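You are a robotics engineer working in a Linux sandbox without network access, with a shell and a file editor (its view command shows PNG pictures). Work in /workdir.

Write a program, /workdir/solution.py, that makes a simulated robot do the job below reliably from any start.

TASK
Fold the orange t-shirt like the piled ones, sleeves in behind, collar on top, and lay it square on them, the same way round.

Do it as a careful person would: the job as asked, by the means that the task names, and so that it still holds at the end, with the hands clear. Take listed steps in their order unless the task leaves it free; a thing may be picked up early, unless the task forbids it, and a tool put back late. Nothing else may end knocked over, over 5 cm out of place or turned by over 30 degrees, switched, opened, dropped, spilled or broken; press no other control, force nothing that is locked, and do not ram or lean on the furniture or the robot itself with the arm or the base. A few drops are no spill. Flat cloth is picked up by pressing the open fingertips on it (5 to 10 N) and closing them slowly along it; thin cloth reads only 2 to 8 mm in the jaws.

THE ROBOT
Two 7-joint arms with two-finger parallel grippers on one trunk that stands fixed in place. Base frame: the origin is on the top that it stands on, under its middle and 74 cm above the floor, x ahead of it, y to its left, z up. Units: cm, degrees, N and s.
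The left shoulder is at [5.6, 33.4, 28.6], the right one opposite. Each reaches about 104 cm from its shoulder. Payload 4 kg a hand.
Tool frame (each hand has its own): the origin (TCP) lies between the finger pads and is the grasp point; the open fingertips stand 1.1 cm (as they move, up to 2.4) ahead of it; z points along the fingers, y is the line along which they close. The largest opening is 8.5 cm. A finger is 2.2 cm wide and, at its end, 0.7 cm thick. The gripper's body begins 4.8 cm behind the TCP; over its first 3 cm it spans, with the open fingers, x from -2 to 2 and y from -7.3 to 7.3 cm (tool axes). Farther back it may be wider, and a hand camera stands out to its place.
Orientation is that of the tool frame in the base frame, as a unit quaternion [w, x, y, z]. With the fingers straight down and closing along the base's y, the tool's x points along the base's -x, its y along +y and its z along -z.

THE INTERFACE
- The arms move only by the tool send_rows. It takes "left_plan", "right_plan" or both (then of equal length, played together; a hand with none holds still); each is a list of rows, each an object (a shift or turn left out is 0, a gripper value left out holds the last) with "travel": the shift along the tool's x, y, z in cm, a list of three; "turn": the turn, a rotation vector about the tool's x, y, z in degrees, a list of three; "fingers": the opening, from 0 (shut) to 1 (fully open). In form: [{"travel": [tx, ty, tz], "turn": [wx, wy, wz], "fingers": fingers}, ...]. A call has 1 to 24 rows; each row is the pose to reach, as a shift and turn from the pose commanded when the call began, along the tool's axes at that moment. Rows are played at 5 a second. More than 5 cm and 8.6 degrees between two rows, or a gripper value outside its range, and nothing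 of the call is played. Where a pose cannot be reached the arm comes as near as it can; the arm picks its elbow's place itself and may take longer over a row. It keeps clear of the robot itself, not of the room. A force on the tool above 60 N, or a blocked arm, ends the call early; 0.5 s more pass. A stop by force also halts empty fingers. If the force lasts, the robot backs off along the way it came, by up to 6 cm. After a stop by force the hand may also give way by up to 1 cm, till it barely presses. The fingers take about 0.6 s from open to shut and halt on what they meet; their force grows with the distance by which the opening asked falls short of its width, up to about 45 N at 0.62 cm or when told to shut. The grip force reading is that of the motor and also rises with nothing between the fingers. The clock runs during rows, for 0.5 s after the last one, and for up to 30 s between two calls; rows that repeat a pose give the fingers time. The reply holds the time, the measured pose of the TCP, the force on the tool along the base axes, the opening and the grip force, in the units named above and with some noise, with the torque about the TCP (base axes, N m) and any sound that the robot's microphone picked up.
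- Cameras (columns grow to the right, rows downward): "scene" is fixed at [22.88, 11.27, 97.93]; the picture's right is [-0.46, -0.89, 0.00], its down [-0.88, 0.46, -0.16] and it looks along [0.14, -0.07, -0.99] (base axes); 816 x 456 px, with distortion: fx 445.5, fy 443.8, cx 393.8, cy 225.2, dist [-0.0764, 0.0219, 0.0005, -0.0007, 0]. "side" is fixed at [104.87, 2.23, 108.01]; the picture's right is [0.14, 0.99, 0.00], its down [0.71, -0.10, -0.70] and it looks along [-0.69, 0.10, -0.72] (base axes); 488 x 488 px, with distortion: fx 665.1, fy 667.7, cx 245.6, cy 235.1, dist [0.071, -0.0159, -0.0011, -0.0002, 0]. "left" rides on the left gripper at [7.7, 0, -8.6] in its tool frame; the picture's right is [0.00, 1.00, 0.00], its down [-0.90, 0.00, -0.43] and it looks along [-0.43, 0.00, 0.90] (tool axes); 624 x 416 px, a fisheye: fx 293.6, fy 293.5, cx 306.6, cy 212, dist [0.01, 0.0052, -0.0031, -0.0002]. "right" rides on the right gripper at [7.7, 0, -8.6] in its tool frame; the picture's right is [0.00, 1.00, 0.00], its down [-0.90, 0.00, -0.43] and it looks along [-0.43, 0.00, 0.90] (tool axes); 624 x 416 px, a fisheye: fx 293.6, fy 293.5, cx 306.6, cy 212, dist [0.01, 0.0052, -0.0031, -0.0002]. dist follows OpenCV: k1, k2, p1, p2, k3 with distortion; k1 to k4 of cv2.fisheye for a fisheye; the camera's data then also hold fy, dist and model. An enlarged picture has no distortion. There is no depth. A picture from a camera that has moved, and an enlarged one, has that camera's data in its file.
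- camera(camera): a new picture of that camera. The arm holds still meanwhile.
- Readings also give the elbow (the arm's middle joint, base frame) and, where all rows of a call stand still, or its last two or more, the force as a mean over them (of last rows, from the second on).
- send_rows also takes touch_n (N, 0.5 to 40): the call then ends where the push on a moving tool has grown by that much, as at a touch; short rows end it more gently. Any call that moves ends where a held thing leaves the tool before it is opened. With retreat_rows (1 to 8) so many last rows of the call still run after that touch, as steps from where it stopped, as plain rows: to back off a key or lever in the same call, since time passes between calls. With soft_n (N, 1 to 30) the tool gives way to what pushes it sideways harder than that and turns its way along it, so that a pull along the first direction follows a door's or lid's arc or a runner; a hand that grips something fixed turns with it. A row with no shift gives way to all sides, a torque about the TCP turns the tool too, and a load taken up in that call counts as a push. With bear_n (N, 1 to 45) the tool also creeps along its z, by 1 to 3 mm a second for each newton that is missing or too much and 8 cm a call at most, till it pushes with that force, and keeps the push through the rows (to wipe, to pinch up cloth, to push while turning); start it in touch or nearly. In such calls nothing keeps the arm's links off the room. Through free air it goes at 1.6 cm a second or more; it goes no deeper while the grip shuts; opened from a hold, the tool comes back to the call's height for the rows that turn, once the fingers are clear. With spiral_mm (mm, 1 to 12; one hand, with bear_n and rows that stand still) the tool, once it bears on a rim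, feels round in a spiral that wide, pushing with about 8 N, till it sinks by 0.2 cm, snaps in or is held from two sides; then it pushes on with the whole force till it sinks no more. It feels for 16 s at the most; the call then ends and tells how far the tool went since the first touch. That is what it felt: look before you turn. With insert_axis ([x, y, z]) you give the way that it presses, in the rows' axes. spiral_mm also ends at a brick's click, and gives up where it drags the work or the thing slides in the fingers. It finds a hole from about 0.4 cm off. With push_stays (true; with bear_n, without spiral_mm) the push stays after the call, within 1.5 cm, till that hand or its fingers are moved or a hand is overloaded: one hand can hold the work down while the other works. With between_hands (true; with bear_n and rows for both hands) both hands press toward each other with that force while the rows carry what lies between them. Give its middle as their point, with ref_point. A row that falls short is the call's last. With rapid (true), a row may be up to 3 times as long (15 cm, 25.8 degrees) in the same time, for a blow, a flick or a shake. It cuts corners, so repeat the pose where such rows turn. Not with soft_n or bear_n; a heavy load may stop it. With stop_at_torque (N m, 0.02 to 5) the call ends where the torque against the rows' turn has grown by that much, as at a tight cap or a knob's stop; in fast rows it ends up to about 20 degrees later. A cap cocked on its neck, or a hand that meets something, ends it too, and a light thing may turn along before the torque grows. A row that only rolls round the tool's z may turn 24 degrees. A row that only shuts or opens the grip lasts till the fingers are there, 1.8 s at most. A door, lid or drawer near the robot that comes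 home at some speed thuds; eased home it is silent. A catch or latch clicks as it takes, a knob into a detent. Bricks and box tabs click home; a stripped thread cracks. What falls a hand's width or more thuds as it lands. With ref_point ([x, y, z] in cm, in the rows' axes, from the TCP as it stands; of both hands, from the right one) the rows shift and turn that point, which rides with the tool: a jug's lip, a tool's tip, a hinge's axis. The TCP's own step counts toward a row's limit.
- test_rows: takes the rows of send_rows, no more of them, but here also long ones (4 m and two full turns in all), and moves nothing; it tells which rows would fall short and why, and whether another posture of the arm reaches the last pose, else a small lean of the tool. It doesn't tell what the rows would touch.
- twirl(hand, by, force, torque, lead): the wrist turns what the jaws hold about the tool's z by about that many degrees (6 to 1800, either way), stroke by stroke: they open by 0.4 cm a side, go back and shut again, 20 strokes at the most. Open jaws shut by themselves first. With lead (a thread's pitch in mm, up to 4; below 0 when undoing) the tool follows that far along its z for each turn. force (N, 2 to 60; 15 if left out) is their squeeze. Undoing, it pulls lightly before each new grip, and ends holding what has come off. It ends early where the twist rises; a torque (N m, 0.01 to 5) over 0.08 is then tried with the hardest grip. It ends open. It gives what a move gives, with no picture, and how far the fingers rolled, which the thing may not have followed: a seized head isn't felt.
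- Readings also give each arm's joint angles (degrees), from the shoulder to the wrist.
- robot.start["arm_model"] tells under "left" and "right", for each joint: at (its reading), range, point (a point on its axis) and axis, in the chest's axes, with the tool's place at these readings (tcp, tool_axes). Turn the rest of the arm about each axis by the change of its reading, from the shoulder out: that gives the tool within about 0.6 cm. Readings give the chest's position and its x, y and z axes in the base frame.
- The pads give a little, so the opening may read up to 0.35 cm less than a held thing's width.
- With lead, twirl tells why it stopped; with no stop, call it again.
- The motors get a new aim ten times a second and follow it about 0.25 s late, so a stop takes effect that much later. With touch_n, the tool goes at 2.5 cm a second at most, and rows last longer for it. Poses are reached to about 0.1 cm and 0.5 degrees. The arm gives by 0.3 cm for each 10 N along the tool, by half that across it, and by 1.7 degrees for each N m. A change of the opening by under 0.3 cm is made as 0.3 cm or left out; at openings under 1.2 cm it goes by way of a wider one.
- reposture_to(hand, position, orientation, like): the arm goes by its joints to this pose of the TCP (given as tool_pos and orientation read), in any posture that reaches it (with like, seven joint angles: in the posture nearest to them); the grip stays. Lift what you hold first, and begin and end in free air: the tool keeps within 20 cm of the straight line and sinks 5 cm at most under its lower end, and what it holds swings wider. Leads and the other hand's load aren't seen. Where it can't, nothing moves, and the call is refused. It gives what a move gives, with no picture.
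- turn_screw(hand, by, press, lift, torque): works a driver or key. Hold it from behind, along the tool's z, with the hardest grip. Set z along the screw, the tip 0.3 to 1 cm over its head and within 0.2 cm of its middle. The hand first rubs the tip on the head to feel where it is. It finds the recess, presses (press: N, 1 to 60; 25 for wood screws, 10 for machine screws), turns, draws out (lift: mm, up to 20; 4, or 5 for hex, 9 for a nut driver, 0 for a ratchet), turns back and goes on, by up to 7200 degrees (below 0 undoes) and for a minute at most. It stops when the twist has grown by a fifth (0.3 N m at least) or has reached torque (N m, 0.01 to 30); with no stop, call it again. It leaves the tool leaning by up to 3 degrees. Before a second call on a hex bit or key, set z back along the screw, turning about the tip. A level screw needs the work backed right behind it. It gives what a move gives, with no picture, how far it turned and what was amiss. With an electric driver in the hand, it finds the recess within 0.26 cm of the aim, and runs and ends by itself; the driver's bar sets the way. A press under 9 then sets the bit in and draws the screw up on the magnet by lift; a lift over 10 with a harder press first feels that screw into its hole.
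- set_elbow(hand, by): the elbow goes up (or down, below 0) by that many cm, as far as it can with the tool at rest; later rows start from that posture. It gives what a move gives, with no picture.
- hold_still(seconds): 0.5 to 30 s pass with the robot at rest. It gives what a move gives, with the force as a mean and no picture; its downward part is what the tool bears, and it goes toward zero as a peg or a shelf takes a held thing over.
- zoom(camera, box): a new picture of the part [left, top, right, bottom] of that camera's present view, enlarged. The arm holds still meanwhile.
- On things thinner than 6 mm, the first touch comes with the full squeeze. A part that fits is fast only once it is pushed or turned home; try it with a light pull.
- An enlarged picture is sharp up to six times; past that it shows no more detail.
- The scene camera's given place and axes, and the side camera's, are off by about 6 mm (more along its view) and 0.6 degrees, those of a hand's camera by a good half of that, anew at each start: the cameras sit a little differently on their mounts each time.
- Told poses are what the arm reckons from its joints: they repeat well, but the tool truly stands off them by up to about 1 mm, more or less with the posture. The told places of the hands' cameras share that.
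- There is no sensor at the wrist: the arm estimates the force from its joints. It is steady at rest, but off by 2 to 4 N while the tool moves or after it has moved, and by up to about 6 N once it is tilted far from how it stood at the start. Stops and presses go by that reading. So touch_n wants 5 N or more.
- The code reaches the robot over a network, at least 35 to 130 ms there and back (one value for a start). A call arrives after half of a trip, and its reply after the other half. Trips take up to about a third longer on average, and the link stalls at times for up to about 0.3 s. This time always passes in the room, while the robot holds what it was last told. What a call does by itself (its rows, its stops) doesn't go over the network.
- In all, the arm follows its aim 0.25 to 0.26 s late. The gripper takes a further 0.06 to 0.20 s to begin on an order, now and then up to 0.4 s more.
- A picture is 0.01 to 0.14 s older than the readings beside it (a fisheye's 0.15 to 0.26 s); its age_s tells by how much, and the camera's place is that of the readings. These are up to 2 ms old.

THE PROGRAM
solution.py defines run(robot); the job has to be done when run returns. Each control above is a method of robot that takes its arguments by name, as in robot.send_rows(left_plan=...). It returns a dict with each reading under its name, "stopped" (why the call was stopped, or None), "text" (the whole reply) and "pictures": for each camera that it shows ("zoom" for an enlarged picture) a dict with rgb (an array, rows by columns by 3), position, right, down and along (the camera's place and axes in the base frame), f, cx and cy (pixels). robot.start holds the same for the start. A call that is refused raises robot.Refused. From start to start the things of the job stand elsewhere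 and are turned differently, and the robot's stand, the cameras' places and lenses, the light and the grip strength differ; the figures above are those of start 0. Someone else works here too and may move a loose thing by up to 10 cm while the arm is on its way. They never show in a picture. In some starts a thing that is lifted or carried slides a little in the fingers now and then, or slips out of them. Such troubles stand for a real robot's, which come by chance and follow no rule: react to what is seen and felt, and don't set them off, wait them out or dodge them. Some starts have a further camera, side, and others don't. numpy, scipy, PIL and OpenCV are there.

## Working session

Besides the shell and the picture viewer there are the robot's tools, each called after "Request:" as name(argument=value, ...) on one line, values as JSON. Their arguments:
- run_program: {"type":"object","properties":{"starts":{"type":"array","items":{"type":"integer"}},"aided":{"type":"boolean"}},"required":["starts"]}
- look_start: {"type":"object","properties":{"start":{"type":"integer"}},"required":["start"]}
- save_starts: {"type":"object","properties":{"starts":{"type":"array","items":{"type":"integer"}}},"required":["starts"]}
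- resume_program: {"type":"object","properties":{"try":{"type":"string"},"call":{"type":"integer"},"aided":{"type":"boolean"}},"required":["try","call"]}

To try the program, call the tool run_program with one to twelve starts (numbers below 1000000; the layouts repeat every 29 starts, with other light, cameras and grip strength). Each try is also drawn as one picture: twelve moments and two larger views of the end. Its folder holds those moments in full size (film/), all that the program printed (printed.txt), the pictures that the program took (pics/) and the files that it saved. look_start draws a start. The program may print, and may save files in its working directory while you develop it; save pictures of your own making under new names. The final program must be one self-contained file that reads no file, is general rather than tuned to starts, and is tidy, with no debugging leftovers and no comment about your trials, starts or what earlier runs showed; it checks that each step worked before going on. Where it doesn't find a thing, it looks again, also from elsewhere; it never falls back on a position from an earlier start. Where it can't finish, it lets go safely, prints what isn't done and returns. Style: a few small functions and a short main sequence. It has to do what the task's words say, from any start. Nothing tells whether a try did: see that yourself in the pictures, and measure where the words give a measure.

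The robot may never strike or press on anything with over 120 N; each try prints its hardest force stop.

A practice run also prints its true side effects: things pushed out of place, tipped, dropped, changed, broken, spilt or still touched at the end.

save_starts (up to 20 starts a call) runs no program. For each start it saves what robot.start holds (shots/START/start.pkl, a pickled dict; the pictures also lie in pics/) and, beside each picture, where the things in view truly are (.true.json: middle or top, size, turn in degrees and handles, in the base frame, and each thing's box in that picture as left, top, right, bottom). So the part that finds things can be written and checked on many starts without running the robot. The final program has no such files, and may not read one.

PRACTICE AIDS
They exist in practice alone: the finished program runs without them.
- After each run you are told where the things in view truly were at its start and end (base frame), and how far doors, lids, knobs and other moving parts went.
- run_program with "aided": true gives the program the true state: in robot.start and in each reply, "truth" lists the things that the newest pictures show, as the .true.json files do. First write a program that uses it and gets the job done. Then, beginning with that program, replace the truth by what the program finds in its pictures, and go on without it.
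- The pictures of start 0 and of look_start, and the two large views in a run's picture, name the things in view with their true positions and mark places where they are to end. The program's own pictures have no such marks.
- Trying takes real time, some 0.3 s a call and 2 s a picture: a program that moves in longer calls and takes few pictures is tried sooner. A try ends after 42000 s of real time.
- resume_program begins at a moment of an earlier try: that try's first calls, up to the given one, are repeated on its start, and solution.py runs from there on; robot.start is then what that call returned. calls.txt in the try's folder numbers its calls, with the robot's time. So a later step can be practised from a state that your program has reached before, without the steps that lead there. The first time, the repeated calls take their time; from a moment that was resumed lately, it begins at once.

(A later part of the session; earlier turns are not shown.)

```bash
cd /workdir; cat src/c_arm.py; cat solution.py | tail -40; cat dev/cam.py
```

```text
# ---------------------------------------------------------------- arms

HANDS = ("left", "right")
OTHER = {"left": "right", "right": "left"}
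BASE = {"left": 6 + 33j, "right": 6 - 33j}
FOOTINGS = np.array([0, *BASE.values()])
SHOULDER_HEIGHT, UPPER_ARM, FOREARM = 28.6, 42.1, 31.4
TIP, WRIST = 2.4, 33.4  # from the shut fingertips back to the TCP, and to the wrist
HAND_BALLS = np.array([[0, 0, -2, 2], [0, 2.6, -7, 2.8], [0, -2.6, -7, 2.8], [0, 0, -12.5, 4.3], [0, 0, -19, 4.6],
                       [0, 0, -26, 4.6], [0, 0, -WRIST, 5.2], [7.7, 0, -12, 2.7], [5.5, 2.5, -18.5, 3],
                       [5.5, -2.5, -18.5, 3]])
FIXED_BALLS = np.array([[0, 0, 3, 6], [2, 0, 10, 5], [-13, 0, 70, 12]] + [[-z / 4, 0, z, 3] for z in range(18, 60, 7)]
                       + [[base.real, base.imag, z, 5] for base in BASE.values() for z in (4, 12, 20, 28)])
LEANS = np.r_[0, (np.array([[10], [22], [35], [50]]) * heading(np.arange(0, 360, 30))).ravel()]


def make_pose(place, height, yaw, lean=0):
    return np.stack(np.broadcast_arrays(np.real(place), np.imag(place), height, yaw, np.real(lean), np.imag(lean)), -1)


def place_of(pose):
    return pose[..., 0] + 1j * pose[..., 1]


def raised(pose, by):
    return pose + make_pose(0, by, 0)


def turned(poses):
    """The tool's rotations at these poses."""
    _, _, _, yaw, lean_x, lean_y = np.reshape(poses, (-1, 6)).T
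    upright = Rotation.from_euler("xz", np.c_[np.full_like(yaw, 180), yaw], degrees=True)
    return Rotation.from_rotvec(np.c_[lean_y, -lean_x, 0 * yaw], degrees=True) * upright


def dot(a, b):
    return (a * b).sum(-1, keepdims=True)


def normed(vectors):
    return vectors / np.sqrt(dot(vectors, vectors) + 1e-9)


def gaps(balls, others):
    """The least gap between each set of balls and each other set."""
    a, b = balls.reshape(-1, 4), others.reshape(-1, 4)
    squares = dot(a[:, :3], a[:, :3]) + dot(b[:, :3], b[:, :3]).T - 2 * a[:, :3] @ b[:, :3].T
    gap = np.sqrt(over(squares)) - a[:, 3:] - b[:, 3]
    return gap.reshape(*balls.shape[:2], *others.shape[:2]).min((1, 3))


def posture(hand, poses):
    """How awkward these poses are for the arm with its elbow up, and balls that cover the arm."""
    poses = np.reshape(poses, (-1, 6))
    axes = turned(poses).as_matrix()
    centres = poses[:, None, :3] + HAND_BALLS[:, :3] @ axes.transpose(0, 2, 1)
    shoulder, wrist = np.r_[xy(BASE[hand]), SHOULDER_HEIGHT], centres[:, 6]
    span, line = np.linalg.norm(wrist - shoulder, axis=1, keepdims=True), normed(wrist - shoulder)
    along = (UPPER_ARM ** 2 - FOREARM ** 2 + span ** 2) / (2 * span)
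    elbow = shoulder + along * line + np.sqrt(over(UPPER_ARM ** 2 - along ** 2)) * normed([0, 0, 1] - line * line[:, 2:])
    forearm, fingers = normed(wrist - elbow), axes[..., 2]
    hinge, outward = normed(np.cross(fingers, forearm)), place_of(wrist) - BASE[hand]
    bend = np.degrees(np.arccos(np.clip(dot(forearm, fingers)[:, 0], -1, 1)))
    roll = np.degrees(np.arccos(np.clip(dot(hinge, axes[..., 1])[:, 0], -1, 1)))
    roll = np.maximum(roll, np.abs(poses[:, 3] - bearing(outward)))
    links = np.stack([start + share * (elbow - start) for start in (wrist, shoulder + 0 * wrist)
                      for share in (0.25, 0.5, 0.75)] + [elbow], 1)
    balls = np.concatenate([np.dstack([centres, 0 * centres[..., 0] + HAND_BALLS[:, 3]]),
                            np.dstack([links, 0 * links[..., 0] + 5.2])], 1)
    room = np.minimum(gaps(balls[:, :13], FIXED_BALLS[None])[:, 0], (balls[:, 1:, 2] - balls[:, 1:, 3]).min(1))
    excess = [29.5 - span[:, 0], span[:, 0] - 68, (bend - 102) / 3, (25 - bend) / 4, (roll - 130) / 9,
              (20 - np.abs(outward)) / 3, 1.5 * (2.5 - room)]
    return (over(np.array(excess)) ** 2).sum(0), balls


class Course:
    """A hand's way with the leans it could take at each pose; a first, pressing pose leans only edgewise."""

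    def __init__(self, hand, way, pressing=False, surcharge=0):
        self.leans = np.tile(LEANS, (len(way), 1))
        if pressing:
            self.leans[0] = heading(way[0, 3]) * np.linspace(-42, 42, len(LEANS))
        self.hand, self.poses = hand, way[:, None] + make_pose(0, 0, 0, self.leans)
        strain, balls = posture(hand, self.poses)
        weight = np.where(way[:, 2:3] < 8, 1 / 600, 1 / 2400)
        self.costs = strain.reshape(self.leans.shape) + weight * np.abs(self.leans) ** 2 + surcharge / len(way)
        self.balls = balls.reshape(*self.leans.shape, -1, 4)
        self.least = self.costs.min(1).sum()


def fit_pair(first, second, limit=np.inf):
    """The leans with which two courses stay in reach and clear of each other: the cost and the ways."""
    total, chosen = 0, []
    for k in range(len(first.poses)):
        costs = [course.costs[k].copy() for course in (first, second)]
        for cost, course, last in zip(costs, (first, second), chosen[-1] if chosen else ()):
            cost += np.abs(course.leans[k] - course.leans[k - 1, last]) ** 2 / 900
        for spread in (0, 6):
            a, b = (np.flatnonzero(cost <= cost.min() + spread) for cost in costs)
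            clash = over(5 - gaps(first.balls[k, a], second.balls[k, b])) ** 2
            if not clash.any():
                break
        both = costs[0][a, None] + costs[1][b] + clash
        i, j = np.unravel_index(both.argmin(), both.shape)
        total += both[i, j]
        chosen.append((a[i], b[j]))
        if total > limit:
            return np.inf, None
    steps = np.arange(len(chosen))
    return total, {course.hand: course.poses[steps, pick] for course, pick in zip((first, second), zip(*chosen))}


def best_pair(pairs):
    best = np.inf, None
    for first, second in sorted(pairs, key=lambda pair: pair[0].least + pair[1].least):
        if first.least + second.least < best[0]:
            best = min(best, fit_pair(first, second, best[0]), key=lambda result: result[0])
    return best


def pinch_courses(hand, way, twists):
    """The courses of a hand for a way that begins with a pinch: either way round, and a little twisted."""
    for flip, twist in itertools.product((0, 180), twists):
        course = way + make_pose(0, 0, flip + twist)
        off = course[:, 3] - bearing(place_of(course) - BASE[hand])
        course[:, 3] -= 360 * round((off.min() + off.max()) / 720)
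        yield Course(hand, course, True, (twist / 22) ** 2)


def rest_pose(hand):
    outward = heading(10 * np.sign(BASE[hand].imag))
    return make_pose(BASE[hand] + 27 * outward, 44, bearing(outward))


def plan_pinches(ways, twists=(0, -20, 20, -40, 40), hands=None):
    """Share one or two ways out between the hands: the cost, and each hand's poses."""
    pairs = []
    for order in [hands] if hands else (HANDS, HANDS[::-1]):
        courses = [list(pinch_courses(hand, way, twists)) for hand, way in zip(order, ways)]
        courses.append([Course(order[1], np.tile(rest_pose(order[1]), (len(ways[0]), 1)))])
        pairs += itertools.product(*courses[:2])
    return best_pair(pairs)


def reach_cost(hand, places, height=0):
    """A quick guess at how awkward it is to work at these places."""
    distance = np.abs(places - BASE[hand])
    return (over(30 - height / 4 - distance) / 7) ** 2 + (over(distance - 66 + height / 4) / 9) ** 2


def pair_cost(left, right, height=0):
    """A quick guess at how awkward it is to have the hands at these places together."""
    apart = []
    for sign, hand, own, other in ((-1, "left", left, right), (1, "right", right, left)):
        seen = (other - BASE[hand]) / unit(own - BASE[hand])
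        apart.append(np.where(seen.real < np.abs(own - BASE[hand]), sign * seen.imag, np.abs(own - other)))
    crossing = (over(15 - np.minimum(*apart)) / 5) ** 2
    return reach_cost("left", left, height) + reach_cost("right", right, height) + crossing


class Rig:
    """The robot, moved by poses of the fingertips."""

    def __init__(self, robot):
        self.robot, self.state = robot, dict(robot.start)
        self.yaw = dict.fromkeys(HANDS, 0)

    def call(self, control, **arguments):
        reply = getattr(self.robot, control)(**arguments)
        self.state.update(reply)
        return reply

    def picture(self, hand):
        return self.call("camera", camera=hand)["pictures"][hand]

    def tool(self, hand):
        return np.array(self.state[hand + "_tool_pos"]), Rotation.from_quat(np.roll(self.state[hand + "_orientation"], -1))

    def pose(self, hand):
        position, rotation = self.tool(hand)
        fingers = rotation.apply([0, 0, 1])
        lean = unit(place_of(fingers)) * np.degrees(np.arccos(np.clip(-fingers[2], -1, 1)))
        yaw = -bearing(place_of((turned(make_pose(0, 0, 0, lean))[0].inv() * rotation).apply([1, 0, 0])))
        tip = position + TIP * fingers
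        return make_pose(place_of(tip), tip[2], self.yaw[hand] + wrap(yaw - self.yaw[hand]), lean)

    def holds(self, hand):
        return 0.12 < self.state[hand + "_grip_width"] < 2.4

    def settle(self, hand, pose):
        """Go to a pose by the joints, with the elbow up and the wrist in the middle of its range."""
        rotation = turned(pose)[0]
        self.call("reposture_to", hand=hand, position=(pose[:3] - rotation.apply([0, 0, TIP])).tolist(),
                  orientation=np.roll(rotation.as_quat(), 1).tolist(), like=[-pose[3], 15, 0, 90, 0, 75, 0])
        self.yaw[hand] = pose[3]

    def rows(self, hand, poses, openings):
        position, rotation = self.tool(hand)
        goals = turned(poses)
        travels = rotation.inv().apply(poses[:, :3] - goals.apply([0, 0, TIP]) - position)
        turns = (rotation.inv() * goals).as_rotvec(degrees=True)
        return [{"travel": travel.tolist(), "turn": turn.tolist(), **({} if np.isnan(cm) else {"fingers": cm / 8.5})}
                for travel, turn, cm in zip(travels, turns, openings)]

    def move(self, ways, openings=np.nan, step=4.4, **options):
        """Lead the hands through their poses together, with these openings (cm); tell if they got there."""
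        ways = {hand: np.vstack([self.pose(hand), way]) for hand, way in ways.items()}
        legs = np.abs(np.diff(list(ways.values()), axis=1))
        swing = np.linalg.norm(legs[..., 4:], axis=2) + legs[..., 3]
        counts = np.ceil(np.maximum(np.linalg.norm(legs[..., :3], axis=2) / step, swing / 8.2).max(0) + 1e-6).astype(int)
        times = np.concatenate([k + np.arange(1, count + 1) / count for k, count in enumerate(counts)])
        openings = np.repeat(np.broadcast_to(openings, counts.shape), counts).astype(float)
        for part in np.array_split(np.arange(len(times)), np.ceil(len(times) / 24)):
            poses = {hand: np.array([np.interp(times[part], np.arange(len(way)), column) for column in way.T]).T
                     for hand, way in ways.items()}
            plans = {hand + "_plan": self.rows(hand, poses[hand], openings[part]) for hand in ways}
            stopped = self.call("send_rows", **plans, **options)["stopped"]
            self.yaw.update({hand: poses[hand][:, 3].mean() for hand in ways})
            self.yaw.update({hand: self.pose(hand)[3] for hand in ways})
            if stopped or any(np.linalg.norm(self.pose(hand)[:3] - poses[hand][-1, :3]) > 1.5 for hand in ways):
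                return False
        return True

    def travel(self, goals, openings=np.nan):
        """Bring hands to new poses through free air, together or one after the other."""
        shares = np.linspace(0, 1, 7)[:, None]
        ways = {hand: self.pose(hand) + shares * (goals.get(hand, self.pose(hand)) - self.pose(hand)) for hand in HANDS}
        for hand in goals:
            ways[hand][1:-1, 2] = np.maximum(ways[hand][1:-1, 2], 13)
        together, early, late = np.arange(1, 7), np.minimum(np.arange(1, 13), 6), over(np.arange(-5, 7))
        timings = [(together, together)] + [(early, late), (late, early)] * (len(goals) == 2)
        _, fitted = best_pair([[Course(hand, ways[hand][timing], surcharge=len(timing) / 6)
                                for hand, timing in zip(HANDS, pair)] for pair in timings])
        if not self.move({hand: np.vstack([fitted[hand][:-1], goals[hand]]) for hand in goals}, openings):
            raise Setback("a hand did not get to its place")
        for k in range(len(next(iter(ways.values())))):
            n=1
            for h in ways:
                d=ways[h][k][0]-cur[h]
                n=max(n,int(np.ceil(max(np.linalg.norm(d[:3])/step,1.05*np.linalg.norm(d[3:])/turn))))
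            while any(np.degrees((rot(cur[h]+(ways[h][k][0]-cur[h])*i/n).inv()*rot(cur[h]+(ways[h][k][0]-cur[h])*(i+1)/n)).magnitude())>turn for h in ways for i in range(n)): n+=1
            for h in ways:
                P,g=ways[h][k]
                path[h]+=[(cur[h]+(P-cur[h])*i/n,g) for i in range(1,n+1)]; cur[h]=P
        N=len(next(iter(path.values())))
        for a in range(0,N,24):
            plans={}
            for h in ways:
                p0,Q=s.at(h)[:3],s.rot(h).inv(); rows=[]
                for P,g in path[h][a:a+24]:
                    row={'travel':Q.apply(P[:3]-p0).tolist(),'turn':(Q*rot(P)).as_rotvec(degrees=True).tolist()}
                    if g is not None: row['fingers']=float(np.clip(g/8.5,0,1))
                    rows.append(row)
                plans[h+'_plan']=rows; s.yaw[h]=P[3]
            r=s.keep(s.r.send_rows(**plans,**kw)); s.say('go%d'%len(rows))
            off={h:np.linalg.norm(s.at(h)[:3]-path[h][a:a+24][-1][0][:3]) for h in ways}
            if r['stopped'] or max(off.values())>1:
                log('   SHORT',off,[l for l in r['text'].split('\n') if not l.startswith(('left_','right_','chest','time'))]); return False
        return True
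    def say(s,tag):
        r=s.last
        log(s.n,tag,'t',r['time_s'],'wall %d'%(time.time()-s.t0))
        for h in HANDS: log('      ',h[0],s.at(h).round(1).tolist(),'F',r[h+'_force'],'w',r[h+'_grip_width'],'ff',r[h+'_finger_force'],'q',np.round(r[h+'_joint angles']).astype(int).tolist(),'E',np.round(r[h+'_elbow']).astype(int).tolist())
    def truth(s):
        for t in s.last.get('truth') or []:
            if 'own_corners' in t: s.tr=t; log('   TRUTH own',t['own_corners'],'neck',t['neck'],'open',t['lies_open'],'top',t['top_z'],'hull',t['corners'])
        return getattr(s,'tr',None)
    def look(s,c):
        r=s.keep(s.r.camera(camera=c)); log(s.n,'cam',c); s.truth(); return r['pictures'][c]
    def zoom(s,c,box):
        r=s.keep(s.r.zoom(camera=c,box=[int(b) for b in box])); log(s.n,'zoom',c); return r['pictures']['zoom']
def run(robot):
    b=Bot(robot)
    b.home('left',pose((38,27),50,-10,dirv(-10)*13)); b.home('right',pose((38,-27),50,10,dirv(10)*13))
    for c in ('left','right','scene'): b.look(c)
import numpy as np, cv2, json, pickle
def project(pic, P):
    P=np.asarray(P,float); d=P-np.asarray(pic['position'])
    x=d@np.asarray(pic['right']); y=d@np.asarray(pic['down']); z=d@np.asarray(pic['along'])
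    fy=pic.get('fy',pic['f']); k=pic.get('dist'); 
    if pic.get('model')=='fisheye':
        r=np.hypot(x,y)+1e-9; t=np.arctan2(r,z); t2=t*t
        td=t*(1+t2*(k[0]+t2*(k[1]+t2*(k[2]+t2*k[3]))))
        u,v=x/r*td,y/r*td; ok=t<1.15
    else:
        ok=z>1; z=np.maximum(z,1e-3); u,v=x/z,y/z; r2=u*u+v*v; ok&=r2<2.0
        if k is not None and len(k):
            s=1+r2*(k[0]+r2*(k[1]+r2*k[4]))
            u,v=u*s+2*k[2]*u*v+k[3]*(r2+2*u*u), v*s+k[2]*(r2+2*v*v)+2*k[3]*u*v
    px=np.stack([u*pic['f']+pic['cx'],v*fy+pic['cy']],-1)
    return np.where(ok[...,None],px,-1e4)
def top(pic,xr=(-50,100),yr=(-90,90),s=3,z=0):
    xs=np.arange(xr[1],xr[0],-1/s); ys=np.arange(yr[1],yr[0],-1/s)
    X,Y=np.meshgrid(xs,ys,indexing='ij'); P=np.stack([X,Y,np.full_like(X,z)],-1)
    px=project(pic,P).astype(np.float32)
    return cv2.remap(pic['rgb'],px[...,0],px[...,1],cv2.INTER_CUBIC)
def load(path):
    p=json.load(open(path[:-4]+'.json')); p['rgb']=cv2.imread(path)[...,::-1].copy(); return p
def start(i): return pickle.load(open(f'/workdir/shots/{i}/start.pkl','rb'))
```

View /workdir/start0/pics/000_scene.png

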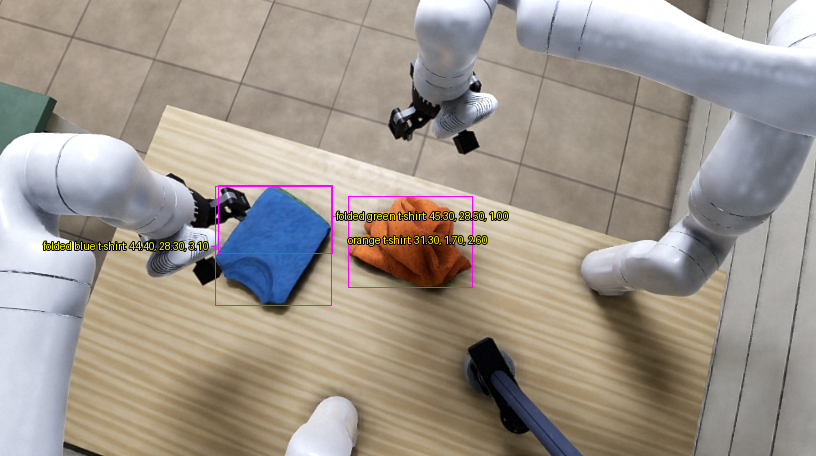

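```bash
cd /workdir; cat dev/e4.py; ls runs/008_start9 runs/008_start9/pics; cat shots/9/pics/000_scene.true.json | head -120
```

```text
def jaw_yaw(h,xy,closing,near=None):
    a=az(np.array(xy)-SH[h][:2]) if near is None else near
    return a+wrap(closing+90-a,180)
def pinch(b,h,tip,out,mode,inset=2.2,w=5.0,bear=True):
    out=unit(out[:2]); xy=np.array(tip[:2])-inset*out
    yaw=jaw_yaw(h,xy,az(out)+(90 if mode=='tan' else 0))
    lean=-unit(xy-SH[h][:2])*max(0,27-np.linalg.norm(xy-SH[h][:2]))*2
    log('PINCH',h,xy,yaw,mode)
    top=max(b.at(h)[2]-10,13)
    b.go(**{h:[(pose(xy,13,yaw,lean),w),(pose(xy,ahead(w)+1.8,yaw,lean),w)]})
    b.go(**{h:[pose(xy,ahead(w)-0.4,yaw,lean)]},touch_n=6)
    P=b.at(h)
    if bear: b.go(**{h:[(P,w*f) for f in (0.75,0.5,0.25,0)]},bear_n=7)
    else: b.go(**{h:[(P+[0,0,ahead(w*f)-ahead(w),0,0,0],w*f) for f in (0.66,0.33,0)]})
def own(b): return np.array(b.tr['own_corners'])
def cen(b): return np.array(b.tr['centre'])
def stretch(b,c,z,d0,d1,lean=15):
    def two(d): return dict(left=pose((c[0],c[1]+d/2),z,-60,(10,-lean)),right=pose((c[0],c[1]-d/2),z,80,(10,lean)))
    b.go(**two(d0)); b.go(**two(d1),touch_n=5)
    log('STRETCH',np.linalg.norm(b.at('left')[:3]-b.at('right')[:3]))
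def shift(b,d,**k): return b.go(**{h:[b.at(h)+np.r_[x,0,0,0] for x in d] for h in HANDS},**k)
def views(b,*c):
    for x in c: b.look(x)
def layflat(b,c):
    b.look('scene'); zl=own(b)[:,2].min(); z=b.at('left')[2]; L=z-zl; log('LEN',L)
    x=b.at('left')[0]
    e=min(20+L,62); shift(b,[(24-x,0,2-zl),(26-x,0,-zl-4),(e-x,0,8-z),(e+3-x,0,3.2-z)],step=4)
    views(b,'scene','left','right')
    b.go(**{h:[(b.at(h),4.5),(b.at(h)+[0,0,12,0,0,0],4.5)] for h in HANDS})
    b.go(left=pose((42,36),42,-90),right=pose((42,0),42,90)); views(b,'left','right')
    b.go(left=pose((35,62),35,-30),right=pose((35,-45),35,30)); views(b,'scene')
def run(robot):
    b=Bot(robot); v={41.34:0,43.38:1}.get(robot.start['left_tool_pos'][0])
    v=VAR[robot.start['left_tool_pos'][0]]; route,mode,bear=v; log(v)
    b.home('left',pose((45,42),30,-30)); b.home('right',pose((38,-15),30,30))
    b.look('scene'); hull=np.array(b.tr['corners'])
    ref=own(b)[3] if route!='collar' else np.array(b.tr['neck'])
    tip=hull[np.argmin(np.linalg.norm(hull-ref,axis=1))]
    pinch(b,'right',tip,tip-cen(b),mode,bear=bear)
    P=b.at('right'); spot=np.array([42,18.])
    b.go(right=[P+[0,0,10,0,0,0],pose((P[:2]+spot)/2,40,50,dirv(55)*20),pose(spot,70,55,dirv(55)*50)],left=[b.at('left'),pose((40,50),35,-30),pose((38,45),48,0,dirv(-90)*20)])
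    views(b,'left','side','scene')
    zl=own(b)[:,2].min(); L=70-zl; log('HANG',L)
    if route=='collar':
        b.go(right=[pose((22,18),L-3,55,dirv(70)*25),pose((57,18),8,55),pose((62,18),3.5,55)],left=[pose((45,50),35,-60)]*3)
        P=b.at('right'); b.go(right=[(P,5),(P+[0,0,10,0,0,0],5),pose((45,-5),40,90)],left=[b.at('left')]*2+[pose((45,38),40,-90)])
        views(b,'left','right','scene')
        s=own(b)[2:]; s=s[np.argsort(-s[:,1])]
        pinch(b,'left',s[0],s[0]-np.array(b.tr['neck']),mode,bear=bear)
        P=b.at('left'); b.go(left=P+[0,8,6,0,0,0]); b.look('scene'); s=own(b)[2:]; s=s[np.argmax(np.linalg.norm(s-b.at('left')[:3],axis=1))]
        pinch(b,'right',s,s-np.array(b.tr['neck']),mode,bear=bear)
        shift(b,[(0,0,12)]); stretch(b,(40,17),50,34,48); views(b,'left','right','side'); layflat(b,None); return
    b.go(right=[pose((42,28),70,55,dirv(55)*50),pose((42,26),L-2,55,dirv(55)*35),pose((42,-2),L-25,55,dirv(55)*10)],left=[pose((38,52),40,-20,dirv(-90)*10)]*2+[pose((42,38),25,-90)])
    views(b,'left','scene')
    H=own(b)[:2]; k=np.argmax(np.linalg.norm(H-b.at('right')[:3],axis=1))
    pinch(b,'left',H[k],H[k]-b.at('right')[:3],mode,bear=bear)
    b.go(left=b.at('left')+[0,0,10,0,0,0])
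    if route=='sleeves':
        stretch(b,(35,15),45,L-9,L+3); views(b,'left','right','side','scene')
        D=45-own(b)[:,2].min(); log('DEPTH',D)
        shift(b,[(-10,0,0),(-8,0,D-48),(D-14,0,-38),(D-10,0,-41.5)],step=4)
        P=b.at('left'); b.go(left=[(P,4.5),(P+[0,0,10,0,0,0],4.5),pose((40,35),40,-90)]); views(b,'left','scene','right')
        s=own(b)[2:]; s=s[np.argmax(np.linalg.norm(s-b.at('right')[:3],axis=1))]
        pinch(b,'left',s,s-cen(b),mode,bear=bear)
        shift(b,[(0,0,12)]); stretch(b,(40,17),50,34,50); views(b,'left','right','side'); layflat(b,None)
    else:
        P=b.at('right'); b.go(right=[pose((45,-5),12,55),(pose((45,-5),12,55),6),(pose((45,-15),25,55),6)])
        b.go(left=[pose((42,22),40,-60,dirv(-30)*20),pose((42,18),70,-30,dirv(-30)*50)],right=[pose((45,-25),35,60),pose((40,-10),48,20,dirv(90)*20)])
        views(b,'right','side','scene')
        zl=own(b)[:,2].min(); L=70-zl; log('HANG',L)
        b.go(left=[pose((46,-2),70,-40,dirv(-40)*50),pose((46,0),L-2,-40,dirv(-40)*35),pose((46,40),12,-60),pose((46,44),5,-60)],right=[pose((40,-32),38,40)]*3+[pose((45,0),40,90)])
        views(b,'right','scene')
        H=own(b)[:2]; k=np.argmax(np.linalg.norm(H-b.at('left')[:3],axis=1))
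        pinch(b,'right',H[k],H[k]-cen(b),mode,bear=bear)
        shift(b,[(0,0,12)]); stretch(b,(40,17),50,22,34); views(b,'left','right','side'); layflat(b,None)
VAR={41.34:('sleeves','tan',True),43.38:('sleeves','rad',True),44.59:('sleeves','tan',False),40.13:('hem','tan',True),37.32:('hem','rad',False),38.92:('collar','tan',True)}
runs/008_start9:
calls.txt
film
film.png
log.txt
pics
printed.txt
solution.py

runs/008_start9/pics:
000_left.json
000_left.png
000_right.json
000_right.png
000_scene.json
000_scene.png
000_side.json
000_side.png
005_scene.json
005_scene.png
012_left.json
012_left.png
013_side.json
013_side.png
014_scene.json
014_scene.png
017_left.json
017_left.png
018_scene.json
018_scene.png
027_left.json
027_left.png
028_right.json
028_right.png
029_side.json
029_side.png
030_scene.json
030_scene.png
034_left.json
034_left.png
035_scene.json
035_scene.png
036_right.json
036_right.png
045_left.json
045_left.png
046_right.json
046_right.png
047_side.json
047_side.png
048_scene.json
048_scene.png
050_scene.json
050_scene.png
051_left.json
051_left.png
052_right.json
052_right.png
055_left.json
055_left.png
056_right.json
056_right.png
059_scene.json
059_scene.png
{"time_s": 0.0, "things": [{"name": "orange t-shirt", "centre": [20.5, 15.7, 2.6], "corners": [[28.0, 24.4, 0.8], [11.7, 23.5, 0.5], [11.2, 11.7, 2.3], [26.0, 3.4, 0.7]], "top_z": 7.3, "own_corners": [[21.9, 14.4, 0.1], [21.1, 21.0, 0.1], [20.5, 25.2, 0.5], [23.6, 6.4, 0.1]], "lies_open": 0.24, "neck": [25.1, 26.3, 0.1], "box": [324, 221, 429, 307]}, {"name": "folded blue t-shirt", "centre": [25.1, -9.6, 3.1], "size": [18.9, 22.9, 2.1], "yaw": -68.0, "tilt": 0, "foot_top_z": [2.1, 4.2], "box": [434, 256, 520, 361]}, {"name": "white laundry tub", "centre": [57.0, 67.0, 5.0], "size": [34.0, 24.0, 10.0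], "yaw": -87.0, "tilt": 0, "foot_top_z": [0.0, 10.0], "box": [218, 14, 364, 121]}, {"name": "folded green t-shirt", "centre": [25.3, -10.4, 1.0], "size": [18.9, 22.9, 2.1], "yaw": -70.0, "tilt": 0, "foot_top_z": [-0.2, 2.2], "box": [434, 281, 522, 367]}]}
```

View /workdir/runs/008_start38/film.png

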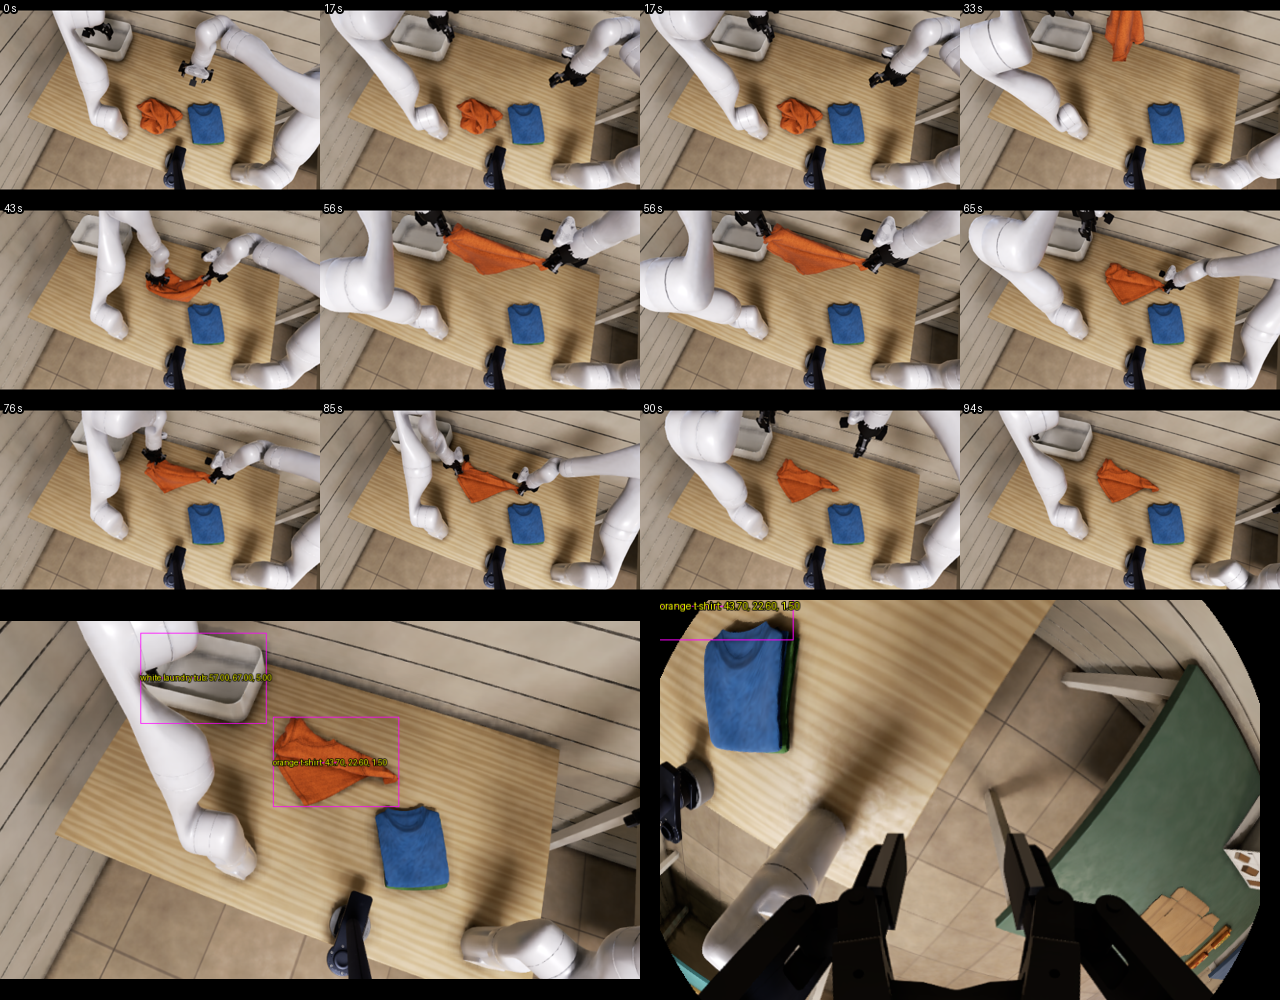

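View /workdir/runs/008_start9/film.png

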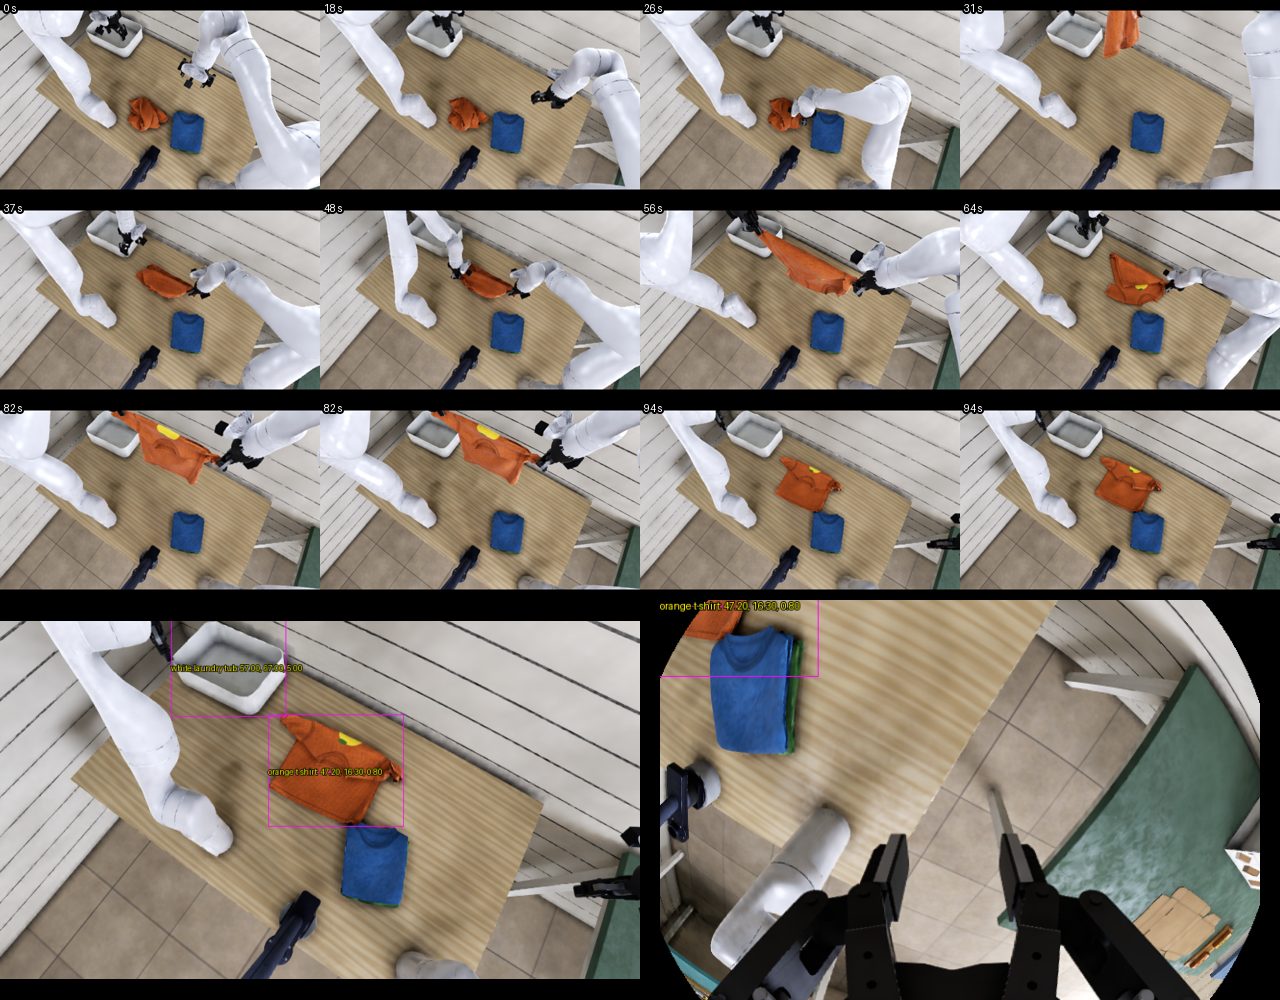

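```bash
cd /workdir; cat tmp/t6.py; cat dev/tops.py; cat dev/mock0.py; cat dev/kin.py; ls -la tmp
```

```text
import sys,glob,json,time; sys.path.insert(0,'dev')
import cam; from sheet import sheet
exec(open('src/a_base.py').read()+open('src/b_see.py').read())
def from_above(p,h):
    px=cam.project(p,np.dstack([MAP.real,MAP.imag,np.full(MAP.shape,h)])).astype(np.float32); return cv2.remap(p['rgb'],px[...,0],px[...,1],cv2.INTER_LINEAR)
def draw(im,fr,edges,c):
    for e in edges: cv2.polylines(im,[np.rint(xy(fr.world(np.array(e))-MAP_CORNER)[:,::-1]/CELL).astype(np.int32)],False,c,1)
ims=[];lab=[]
for f in '9/pics/035 9/pics/059 38/pics/034 38/pics/058 38/pics/016 9/pics/018 9/pics/005 125/pics/055'.split():
    p=cam.load('runs/008_start'+f+'_scene.png'); v=read_view(p); im=from_above(p,.4)[...,::-1].copy(); t=time.time()
    r=[match(v.shirt,e) for e in (UPPER_EDGE,mirrored(UPPER_EDGE),SKIRT,YOKE)]
    for (fr,er),e,c in zip(r,(UPPER_EDGE,mirrored(UPPER_EDGE),SKIRT),((0,255,0),(255,0,0),(255,255,255))): draw(im,fr,e,c)
    ims.append(im[100:360,290:550]); lab.append(' '.join('%.2f'%e for _,e in r)+' p%d a%d'%(area(v.printed),area(v.shirt)))
print(time.time()-t)
cv2.imwrite('tmp/a.png',sheet(ims,4,400,lab))
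import sys,glob; sys.path.insert(0,'/workdir/dev')
from cam import *; from sheet import sheet
def grid(a,xr,yr,S,step=10):
    a=a[...,::-1].copy()
    for x in range(int(np.ceil(xr[0]/step))*step,xr[1]+1,step):
        for y in range(int(np.ceil(yr[0]/step))*step,yr[1]+1,step):
            cv2.drawMarker(a,(int((yr[1]-y)*S),int((xr[1]-x)*S)),(0,0,0),0,7,1)
    for x in range(int(np.ceil(xr[0]/step))*step,xr[1]+1,step): cv2.putText(a,str(x),(0,int((xr[1]-x)*S)+4),0,0.35,(255,0,0),1)
    for y in range(int(np.ceil(yr[0]/step))*step,yr[1]+1,step): cv2.putText(a,str(y),(int((yr[1]-y)*S)-6,a.shape[0]-3),0,0.35,(255,0,0),1)
    return a
if __name__=='__main__':
    out,cols,S=sys.argv[1],int(sys.argv[2]),float(sys.argv[3]); xr=tuple(map(int,sys.argv[4].split(','))); yr=tuple(map(int,sys.argv[5].split(',')))
    fs=sys.argv[6:]
    cv2.imwrite(out,sheet([grid(top(load(f),xr,yr,S,0.5),xr,yr,S) for f in fs],cols,None,[f.split('/')[1].split('start')[-1]+' '+f.split('/')[-1][:-4] for f in fs]))
import sys,os,pickle,json,numpy as np
from scipy.spatial.transform import Rotation as Rot
os.chdir('/workdir/tmp'); sys.path.insert(0,'/workdir'); import solution as S
class Mock:
    def __init__(s,i):
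        s.start=pickle.load(open(f'/workdir/shots/{i}/start.pkl','rb')); s.st=dict(s.start); s.tr=json.load(open(f'/workdir/shots/{i}/pics/000_scene.true.json'))['things']; s.st['truth']=s.tr; s.start['truth']=s.tr
    def R(s,h): q=s.st[h+'_orientation']; return Rot.from_quat([q[1],q[2],q[3],q[0]])
    def put(s,h,p,R): q=R.as_quat(); s.st[h+'_tool_pos']=list(p); s.st[h+'_orientation']=[q[3],*q[:3]]
    def reposture_to(s,hand,position,orientation,like=None): s.st[hand+'_tool_pos']=position; s.st[hand+'_orientation']=orientation; return dict(s.st)
    def send_rows(s,left_plan=None,right_plan=None,**k):
        for h,pl in (('left',left_plan),('right',right_plan)):
            if not pl: continue
            p0,R0=np.array(s.st[h+'_tool_pos']),s.R(h); pp,Rp=p0,R0; m=3 if k.get('rapid') else 1; bad=None
            for r in pl:
                p=p0+R0.apply(r['travel']); R=R0*Rot.from_rotvec(r['turn'],degrees=True)
                assert np.linalg.norm(p-pp)<=5*m and np.degrees((Rp.inv()*R).magnitude())<=8.6*m; pp,Rp=p,R
                po=S.posture(h,S.topose(p,R,0))
                if not(25<po['d']<71 and 8<po['q6']<112 and abs(po['q7'])<160): bad=(p.round(),po)
            if bad: print('BAD',h,bad)
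            s.put(h,p,R)
        s.st['time_s']+=0.2*len(pl or left_plan)+0.7
        return dict(s.st)
    def camera(s,camera):
        t=s.tr[0]
        zs=[s.st[h+'_tool_pos'][2] for h in S.HANDS]
        z=0 if max(zs)<44 else max(zs)-(55 if max(zs)>60 else 40 if max(zs)>50 else 30)
        t['own_corners']=[[42,28,z],[30,20,z],[40,30,z],t['own_corners'][3]]
        return dict(s.st)
    def zoom(s,camera,box): return dict(s.st)
for i in sys.argv[1:]:
    m=Mock(i); S.run(m); print(i,m.st['time_s'])
import numpy as np
from scipy.spatial.transform import Rotation as Rot
def fk(model,q,chest=np.array([0,0,28.58])):
    R=np.eye(3); t=np.zeros(3); pts=[]; axs=[]
    for p,a,d in zip(np.array(model['point']),np.array(model['axis']),np.radians(np.array(q)-model['at'])):
        pts.append(R@p+t+chest); axs.append(R@a)
        Rj=Rot.from_rotvec(a/np.linalg.norm(a)*d).as_matrix(); t=t+R@(p-Rj@p); R=R@Rj
    return R@np.array(model['tcp'])+t+chest, R@np.array(model['tool_axes']).T, np.array(pts), np.array(axs)
total 3376
drwxr-xr-x 2 agent agent    4096 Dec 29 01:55 .
drwxr-xr-x 9 agent agent    4096 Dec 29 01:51 ..
-rw-r--r-- 1 agent agent 1587703 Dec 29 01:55 a.png
-rw-r--r-- 1 agent agent 1783759 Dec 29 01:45 b.png
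-rw-r--r-- 1 agent agent   47828 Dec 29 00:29 log.txt
-rw-r--r-- 1 agent agent     831 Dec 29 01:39 t1.py
-rw-r--r-- 1 agent agent     420 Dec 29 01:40 t2.py
-rw-r--r-- 1 agent agent    1045 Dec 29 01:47 t3.py
-rw-r--r-- 1 agent agent     917 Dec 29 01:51 t4.py
-rw-r--r-- 1 agent agent    1197 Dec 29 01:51 t5.py
-rw-r--r-- 1 agent agent    1118 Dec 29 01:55 t6.py
```

```bash
cd /workdir; python3 dev/tops.py tmp/a.png 3 7 "10,72" "-12,52" runs/008_start9/pics/005_scene.png runs/008_start9/pics/017_left.png runs/008_start9/pics/018_scene.png runs/008_start9/pics/035_scene.png runs/008_start9/pics/034_left.png runs/008_start9/pics/059_scene.png; grep -E "TRUTH|PINCH|STRETCH|HANG|DEPTH|LEN" runs/008_start9/log.txt | cut -c1-220
```

```text
   TRUTH own [[21.9, 14.4, 0.1], [21.1, 21.0, 0.1], [20.5, 25.2, 0.5], [23.6, 6.4, 0.1]] neck [25.1, 26.3, 0.1] open 0.24 top 7.3 hull [[28.0, 24.4, 0.8], [11.7, 23.5, 0.5], [11.2, 11.7, 2.3], [26.0, 3.4, 0.7]]
PINCH right [25.10195271  5.40836029] 114.09201952899033 tan
   TRUTH own [[44.0, 14.5, 44.1], [41.2, 26.5, 29.2], [46.8, 23.9, 31.6], [43.9, 20.4, 69.8]] neck [48.0, 17.1, 53.2] open 0.11 top 71.7 hull [[52.5, 21.8, 43.6], [37.1, 26.7, 33.2], [34.7, 22.4, 37.6], [49.7, 15.9, 40.6
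   TRUTH own [[44.2, 14.9, 44.0], [41.5, 27.0, 29.2], [47.1, 24.3, 31.7], [43.9, 20.4, 69.8]] neck [48.1, 17.1, 53.2] open 0.12 top 71.7 hull [[52.7, 21.8, 43.6], [37.4, 26.9, 33.2], [35.1, 22.5, 37.5], [50.8, 16.5, 48.4
   TRUTH own [[44.4, 15.3, 43.9], [41.6, 27.4, 29.3], [47.2, 24.7, 31.7], [43.9, 20.4, 69.8]] neck [48.2, 17.2, 53.2] open 0.12 top 71.7 hull [[52.8, 22.0, 43.7], [39.8, 28.2, 30.9], [35.2, 22.5, 37.5], [50.9, 16.7, 48.4
HANG 40.7
   TRUTH own [[44.1, 14.1, 0.3], [38.4, 36.4, 0.2], [49.4, 34.0, 0.8], [43.5, -0.1, 13.5]] neck [46.0, 10.5, 0.2] open 0.35 top 16.8 hull [[52.3, 31.9, 0.2], [38.3, 36.6, 1.2], [40.7, -3.5, 13.9], [45.1, -1.2, 12.7]]
   TRUTH own [[44.1, 14.1, 0.3], [38.4, 36.4, 0.2], [49.4, 34.0, 0.8], [43.5, -0.1, 13.5]] neck [46.0, 10.5, 0.2] open 0.35 top 16.8 hull [[52.3, 31.9, 0.2], [38.3, 36.6, 1.2], [40.7, -3.5, 13.9], [45.1, -1.2, 12.7]]
PINCH left [38.61204143 34.21024238] -84.46910532256928 tan
STRETCH 43.7200285910245
   TRUTH own [[33.6, 16.5, 26.2], [33.8, 36.9, 42.5], [37.6, 21.8, 12.7], [35.8, -4.6, 43.0]] neck [36.9, -1.3, 24.8] open 0.16 top 46.1 hull [[35.3, -8.5, 42.6], [35.3, 37.4, 41.2], [34.0, 38.1, 42.8], [34.7, -8.9, 43.0
   TRUTH own [[33.6, 16.5, 26.2], [33.8, 36.9, 42.5], [37.5, 21.8, 12.7], [35.8, -4.6, 43.0]] neck [36.9, -1.3, 24.8] open 0.16 top 46.1 hull [[35.3, -8.5, 42.5], [35.3, 37.4, 41.2], [34.0, 38.1, 42.8], [34.7, -8.9, 42.9
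   TRUTH own [[33.7, 16.5, 26.2], [33.8, 36.9, 42.5], [37.5, 21.8, 12.7], [35.8, -4.6, 43.0]] neck [37.0, -1.3, 24.8] open 0.16 top 46.1 hull [[35.3, -8.5, 42.5], [35.3, 37.4, 41.2], [34.0, 38.1, 42.8], [34.7, -8.9, 42.9
   TRUTH own [[33.6, 16.5, 26.2], [33.8, 36.9, 42.5], [37.6, 21.8, 12.7], [35.8, -4.6, 43.0]] neck [37.0, -1.2, 24.8] open 0.15 top 46.1 hull [[35.3, -8.5, 42.5], [35.3, 37.4, 41.2], [34.0, 38.1, 42.8], [34.7, -8.9, 42.9
DEPTH 32.3
   TRUTH own [[41.3, 16.8, 1.5], [55.9, 36.6, 2.6], [33.4, 22.0, 0.1], [58.0, -4.4, 1.6]] neck [41.4, -1.5, 0.2] open 0.6 top 4.7 hull [[57.4, -8.4, 1.1], [57.9, 36.9, 1.8], [31.5, 23.5, 1.1], [36.4, 0.9, 0.4]]
   TRUTH own [[41.3, 16.8, 1.5], [55.9, 36.6, 2.6], [33.4, 22.0, 0.1], [58.0, -4.4, 1.6]] neck [41.4, -1.5, 0.2] open 0.6 top 4.7 hull [[57.4, -8.4, 1.1], [57.9, 36.9, 1.8], [31.5, 23.5, 1.1], [36.4, 0.9, 0.4]]
   TRUTH own [[41.3, 16.8, 1.5], [55.9, 36.6, 2.6], [33.4, 22.0, 0.1], [58.0, -4.4, 1.6]] neck [41.4, -1.5, 0.2] open 0.6 top 4.7 hull [[57.4, -8.4, 1.1], [57.9, 36.9, 1.8], [31.5, 23.5, 1.1], [36.4, 0.9, 0.4]]
PINCH left [35.31224528 20.9121958 ] -29.63391478717666 tan
STRETCH 42.11000593683169
   TRUTH own [[41.2, 0.0, 25.2], [42.5, 29.9, 21.0], [39.5, 41.3, 46.2], [40.9, -1.7, 48.0]] neck [41.2, 16.5, 39.1] open 0.13 top 50.8 hull [[40.3, -5.7, 47.5], [39.7, 41.7, 47.5], [38.1, 41.7, 47.6], [39.8, -6.1, 47.9]
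   TRUTH own [[41.4, 0.0, 25.2], [42.4, 30.0, 21.0], [39.4, 41.3, 46.2], [40.9, -1.7, 48.0]] neck [41.2, 16.5, 39.0] open 0.13 top 50.8 hull [[40.3, -5.7, 47.5], [39.7, 41.7, 47.5], [38.0, 41.7, 47.6], [39.8, -6.1, 47.9]
   TRUTH own [[41.7, -0.1, 25.2], [42.4, 29.9, 21.0], [39.5, 41.3, 46.2], [40.9, -1.7, 48.0]] neck [41.1, 16.5, 39.0] open 0.13 top 50.8 hull [[40.3, -5.7, 47.5], [39.7, 41.7, 47.5], [38.1, 41.7, 47.6], [39.8, -6.1, 47.9
   TRUTH own [[41.8, -0.2, 25.2], [42.3, 29.9, 21.0], [39.5, 41.3, 46.2], [40.9, -1.7, 48.0]] neck [41.1, 16.5, 39.0] open 0.14 top 50.8 hull [[40.3, -5.7, 47.5], [39.7, 41.7, 47.5], [38.1, 41.7, 47.6], [39.8, -6.1, 47.9
LEN 28.939999999999998
   TRUTH own [[31.4, 0.0, 1.9], [27.8, 30.0, 0.2], [49.3, 41.3, 0.2], [52.8, -1.7, 1.3]] neck [44.9, 16.6, 0.6] open 0.58 top 4.5 hull [[52.3, -5.6, 0.8], [50.5, 42.0, 0.3], [27.8, 30.0, 0.2], [31.4, 0.0, 1.9]]
   TRUTH own [[31.4, 0.0, 1.9], [27.8, 30.0, 0.2], [49.3, 41.3, 0.2], [52.8, -1.7, 1.3]] neck [44.9, 16.6, 0.6] open 0.59 top 4.5 hull [[52.3, -5.6, 0.8], [50.5, 42.0, 0.3], [27.8, 30.0, 0.2], [31.4, 0.0, 1.9]]
   TRUTH own [[31.4, 0.0, 1.9], [27.8, 30.0, 0.2], [49.3, 41.3, 0.2], [52.8, -1.7, 1.3]] neck [44.9, 16.6, 0.6] open 0.59 top 4.5 hull [[52.3, -5.6, 0.8], [50.5, 42.0, 0.2], [27.8, 30.0, 0.2], [31.4, 0.0, 1.9]]
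   TRUTH own [[31.5, 0.0, 1.9], [28.1, 30.0, 0.2], [50.0, 40.8, 0.5], [52.4, -1.8, 0.1]] neck [44.7, 16.3, 0.6] open 0.63 top 4.6 hull [[55.4, -3.2, 2.2], [52.9, 40.3, 1.7], [28.1, 30.0, 0.2], [31.5, 0.0, 1.9]]
   TRUTH own [[31.5, 0.0, 1.9], [28.1, 30.0, 0.2], [50.0, 40.8, 0.5], [52.4, -1.8, 0.1]] neck [44.7, 16.3, 0.6] open 0.63 top 4.6 hull [[55.4, -3.2, 2.2], [52.9, 40.3, 1.7], [28.1, 30.0, 0.2], [31.5, 0.0, 1.9]]
   TRUTH own [[31.5, 0.0, 1.9], [28.1, 30.0, 0.2], [50.0, 40.8, 0.5], [52.4, -1.8, 0.1]] neck [44.7, 16.3, 0.6] open 0.63 top 4.6 hull [[55.4, -3.2, 2.2], [52.9, 40.3, 1.7], [28.1, 30.0, 0.2], [31.5, 0.0, 1.9]]
```

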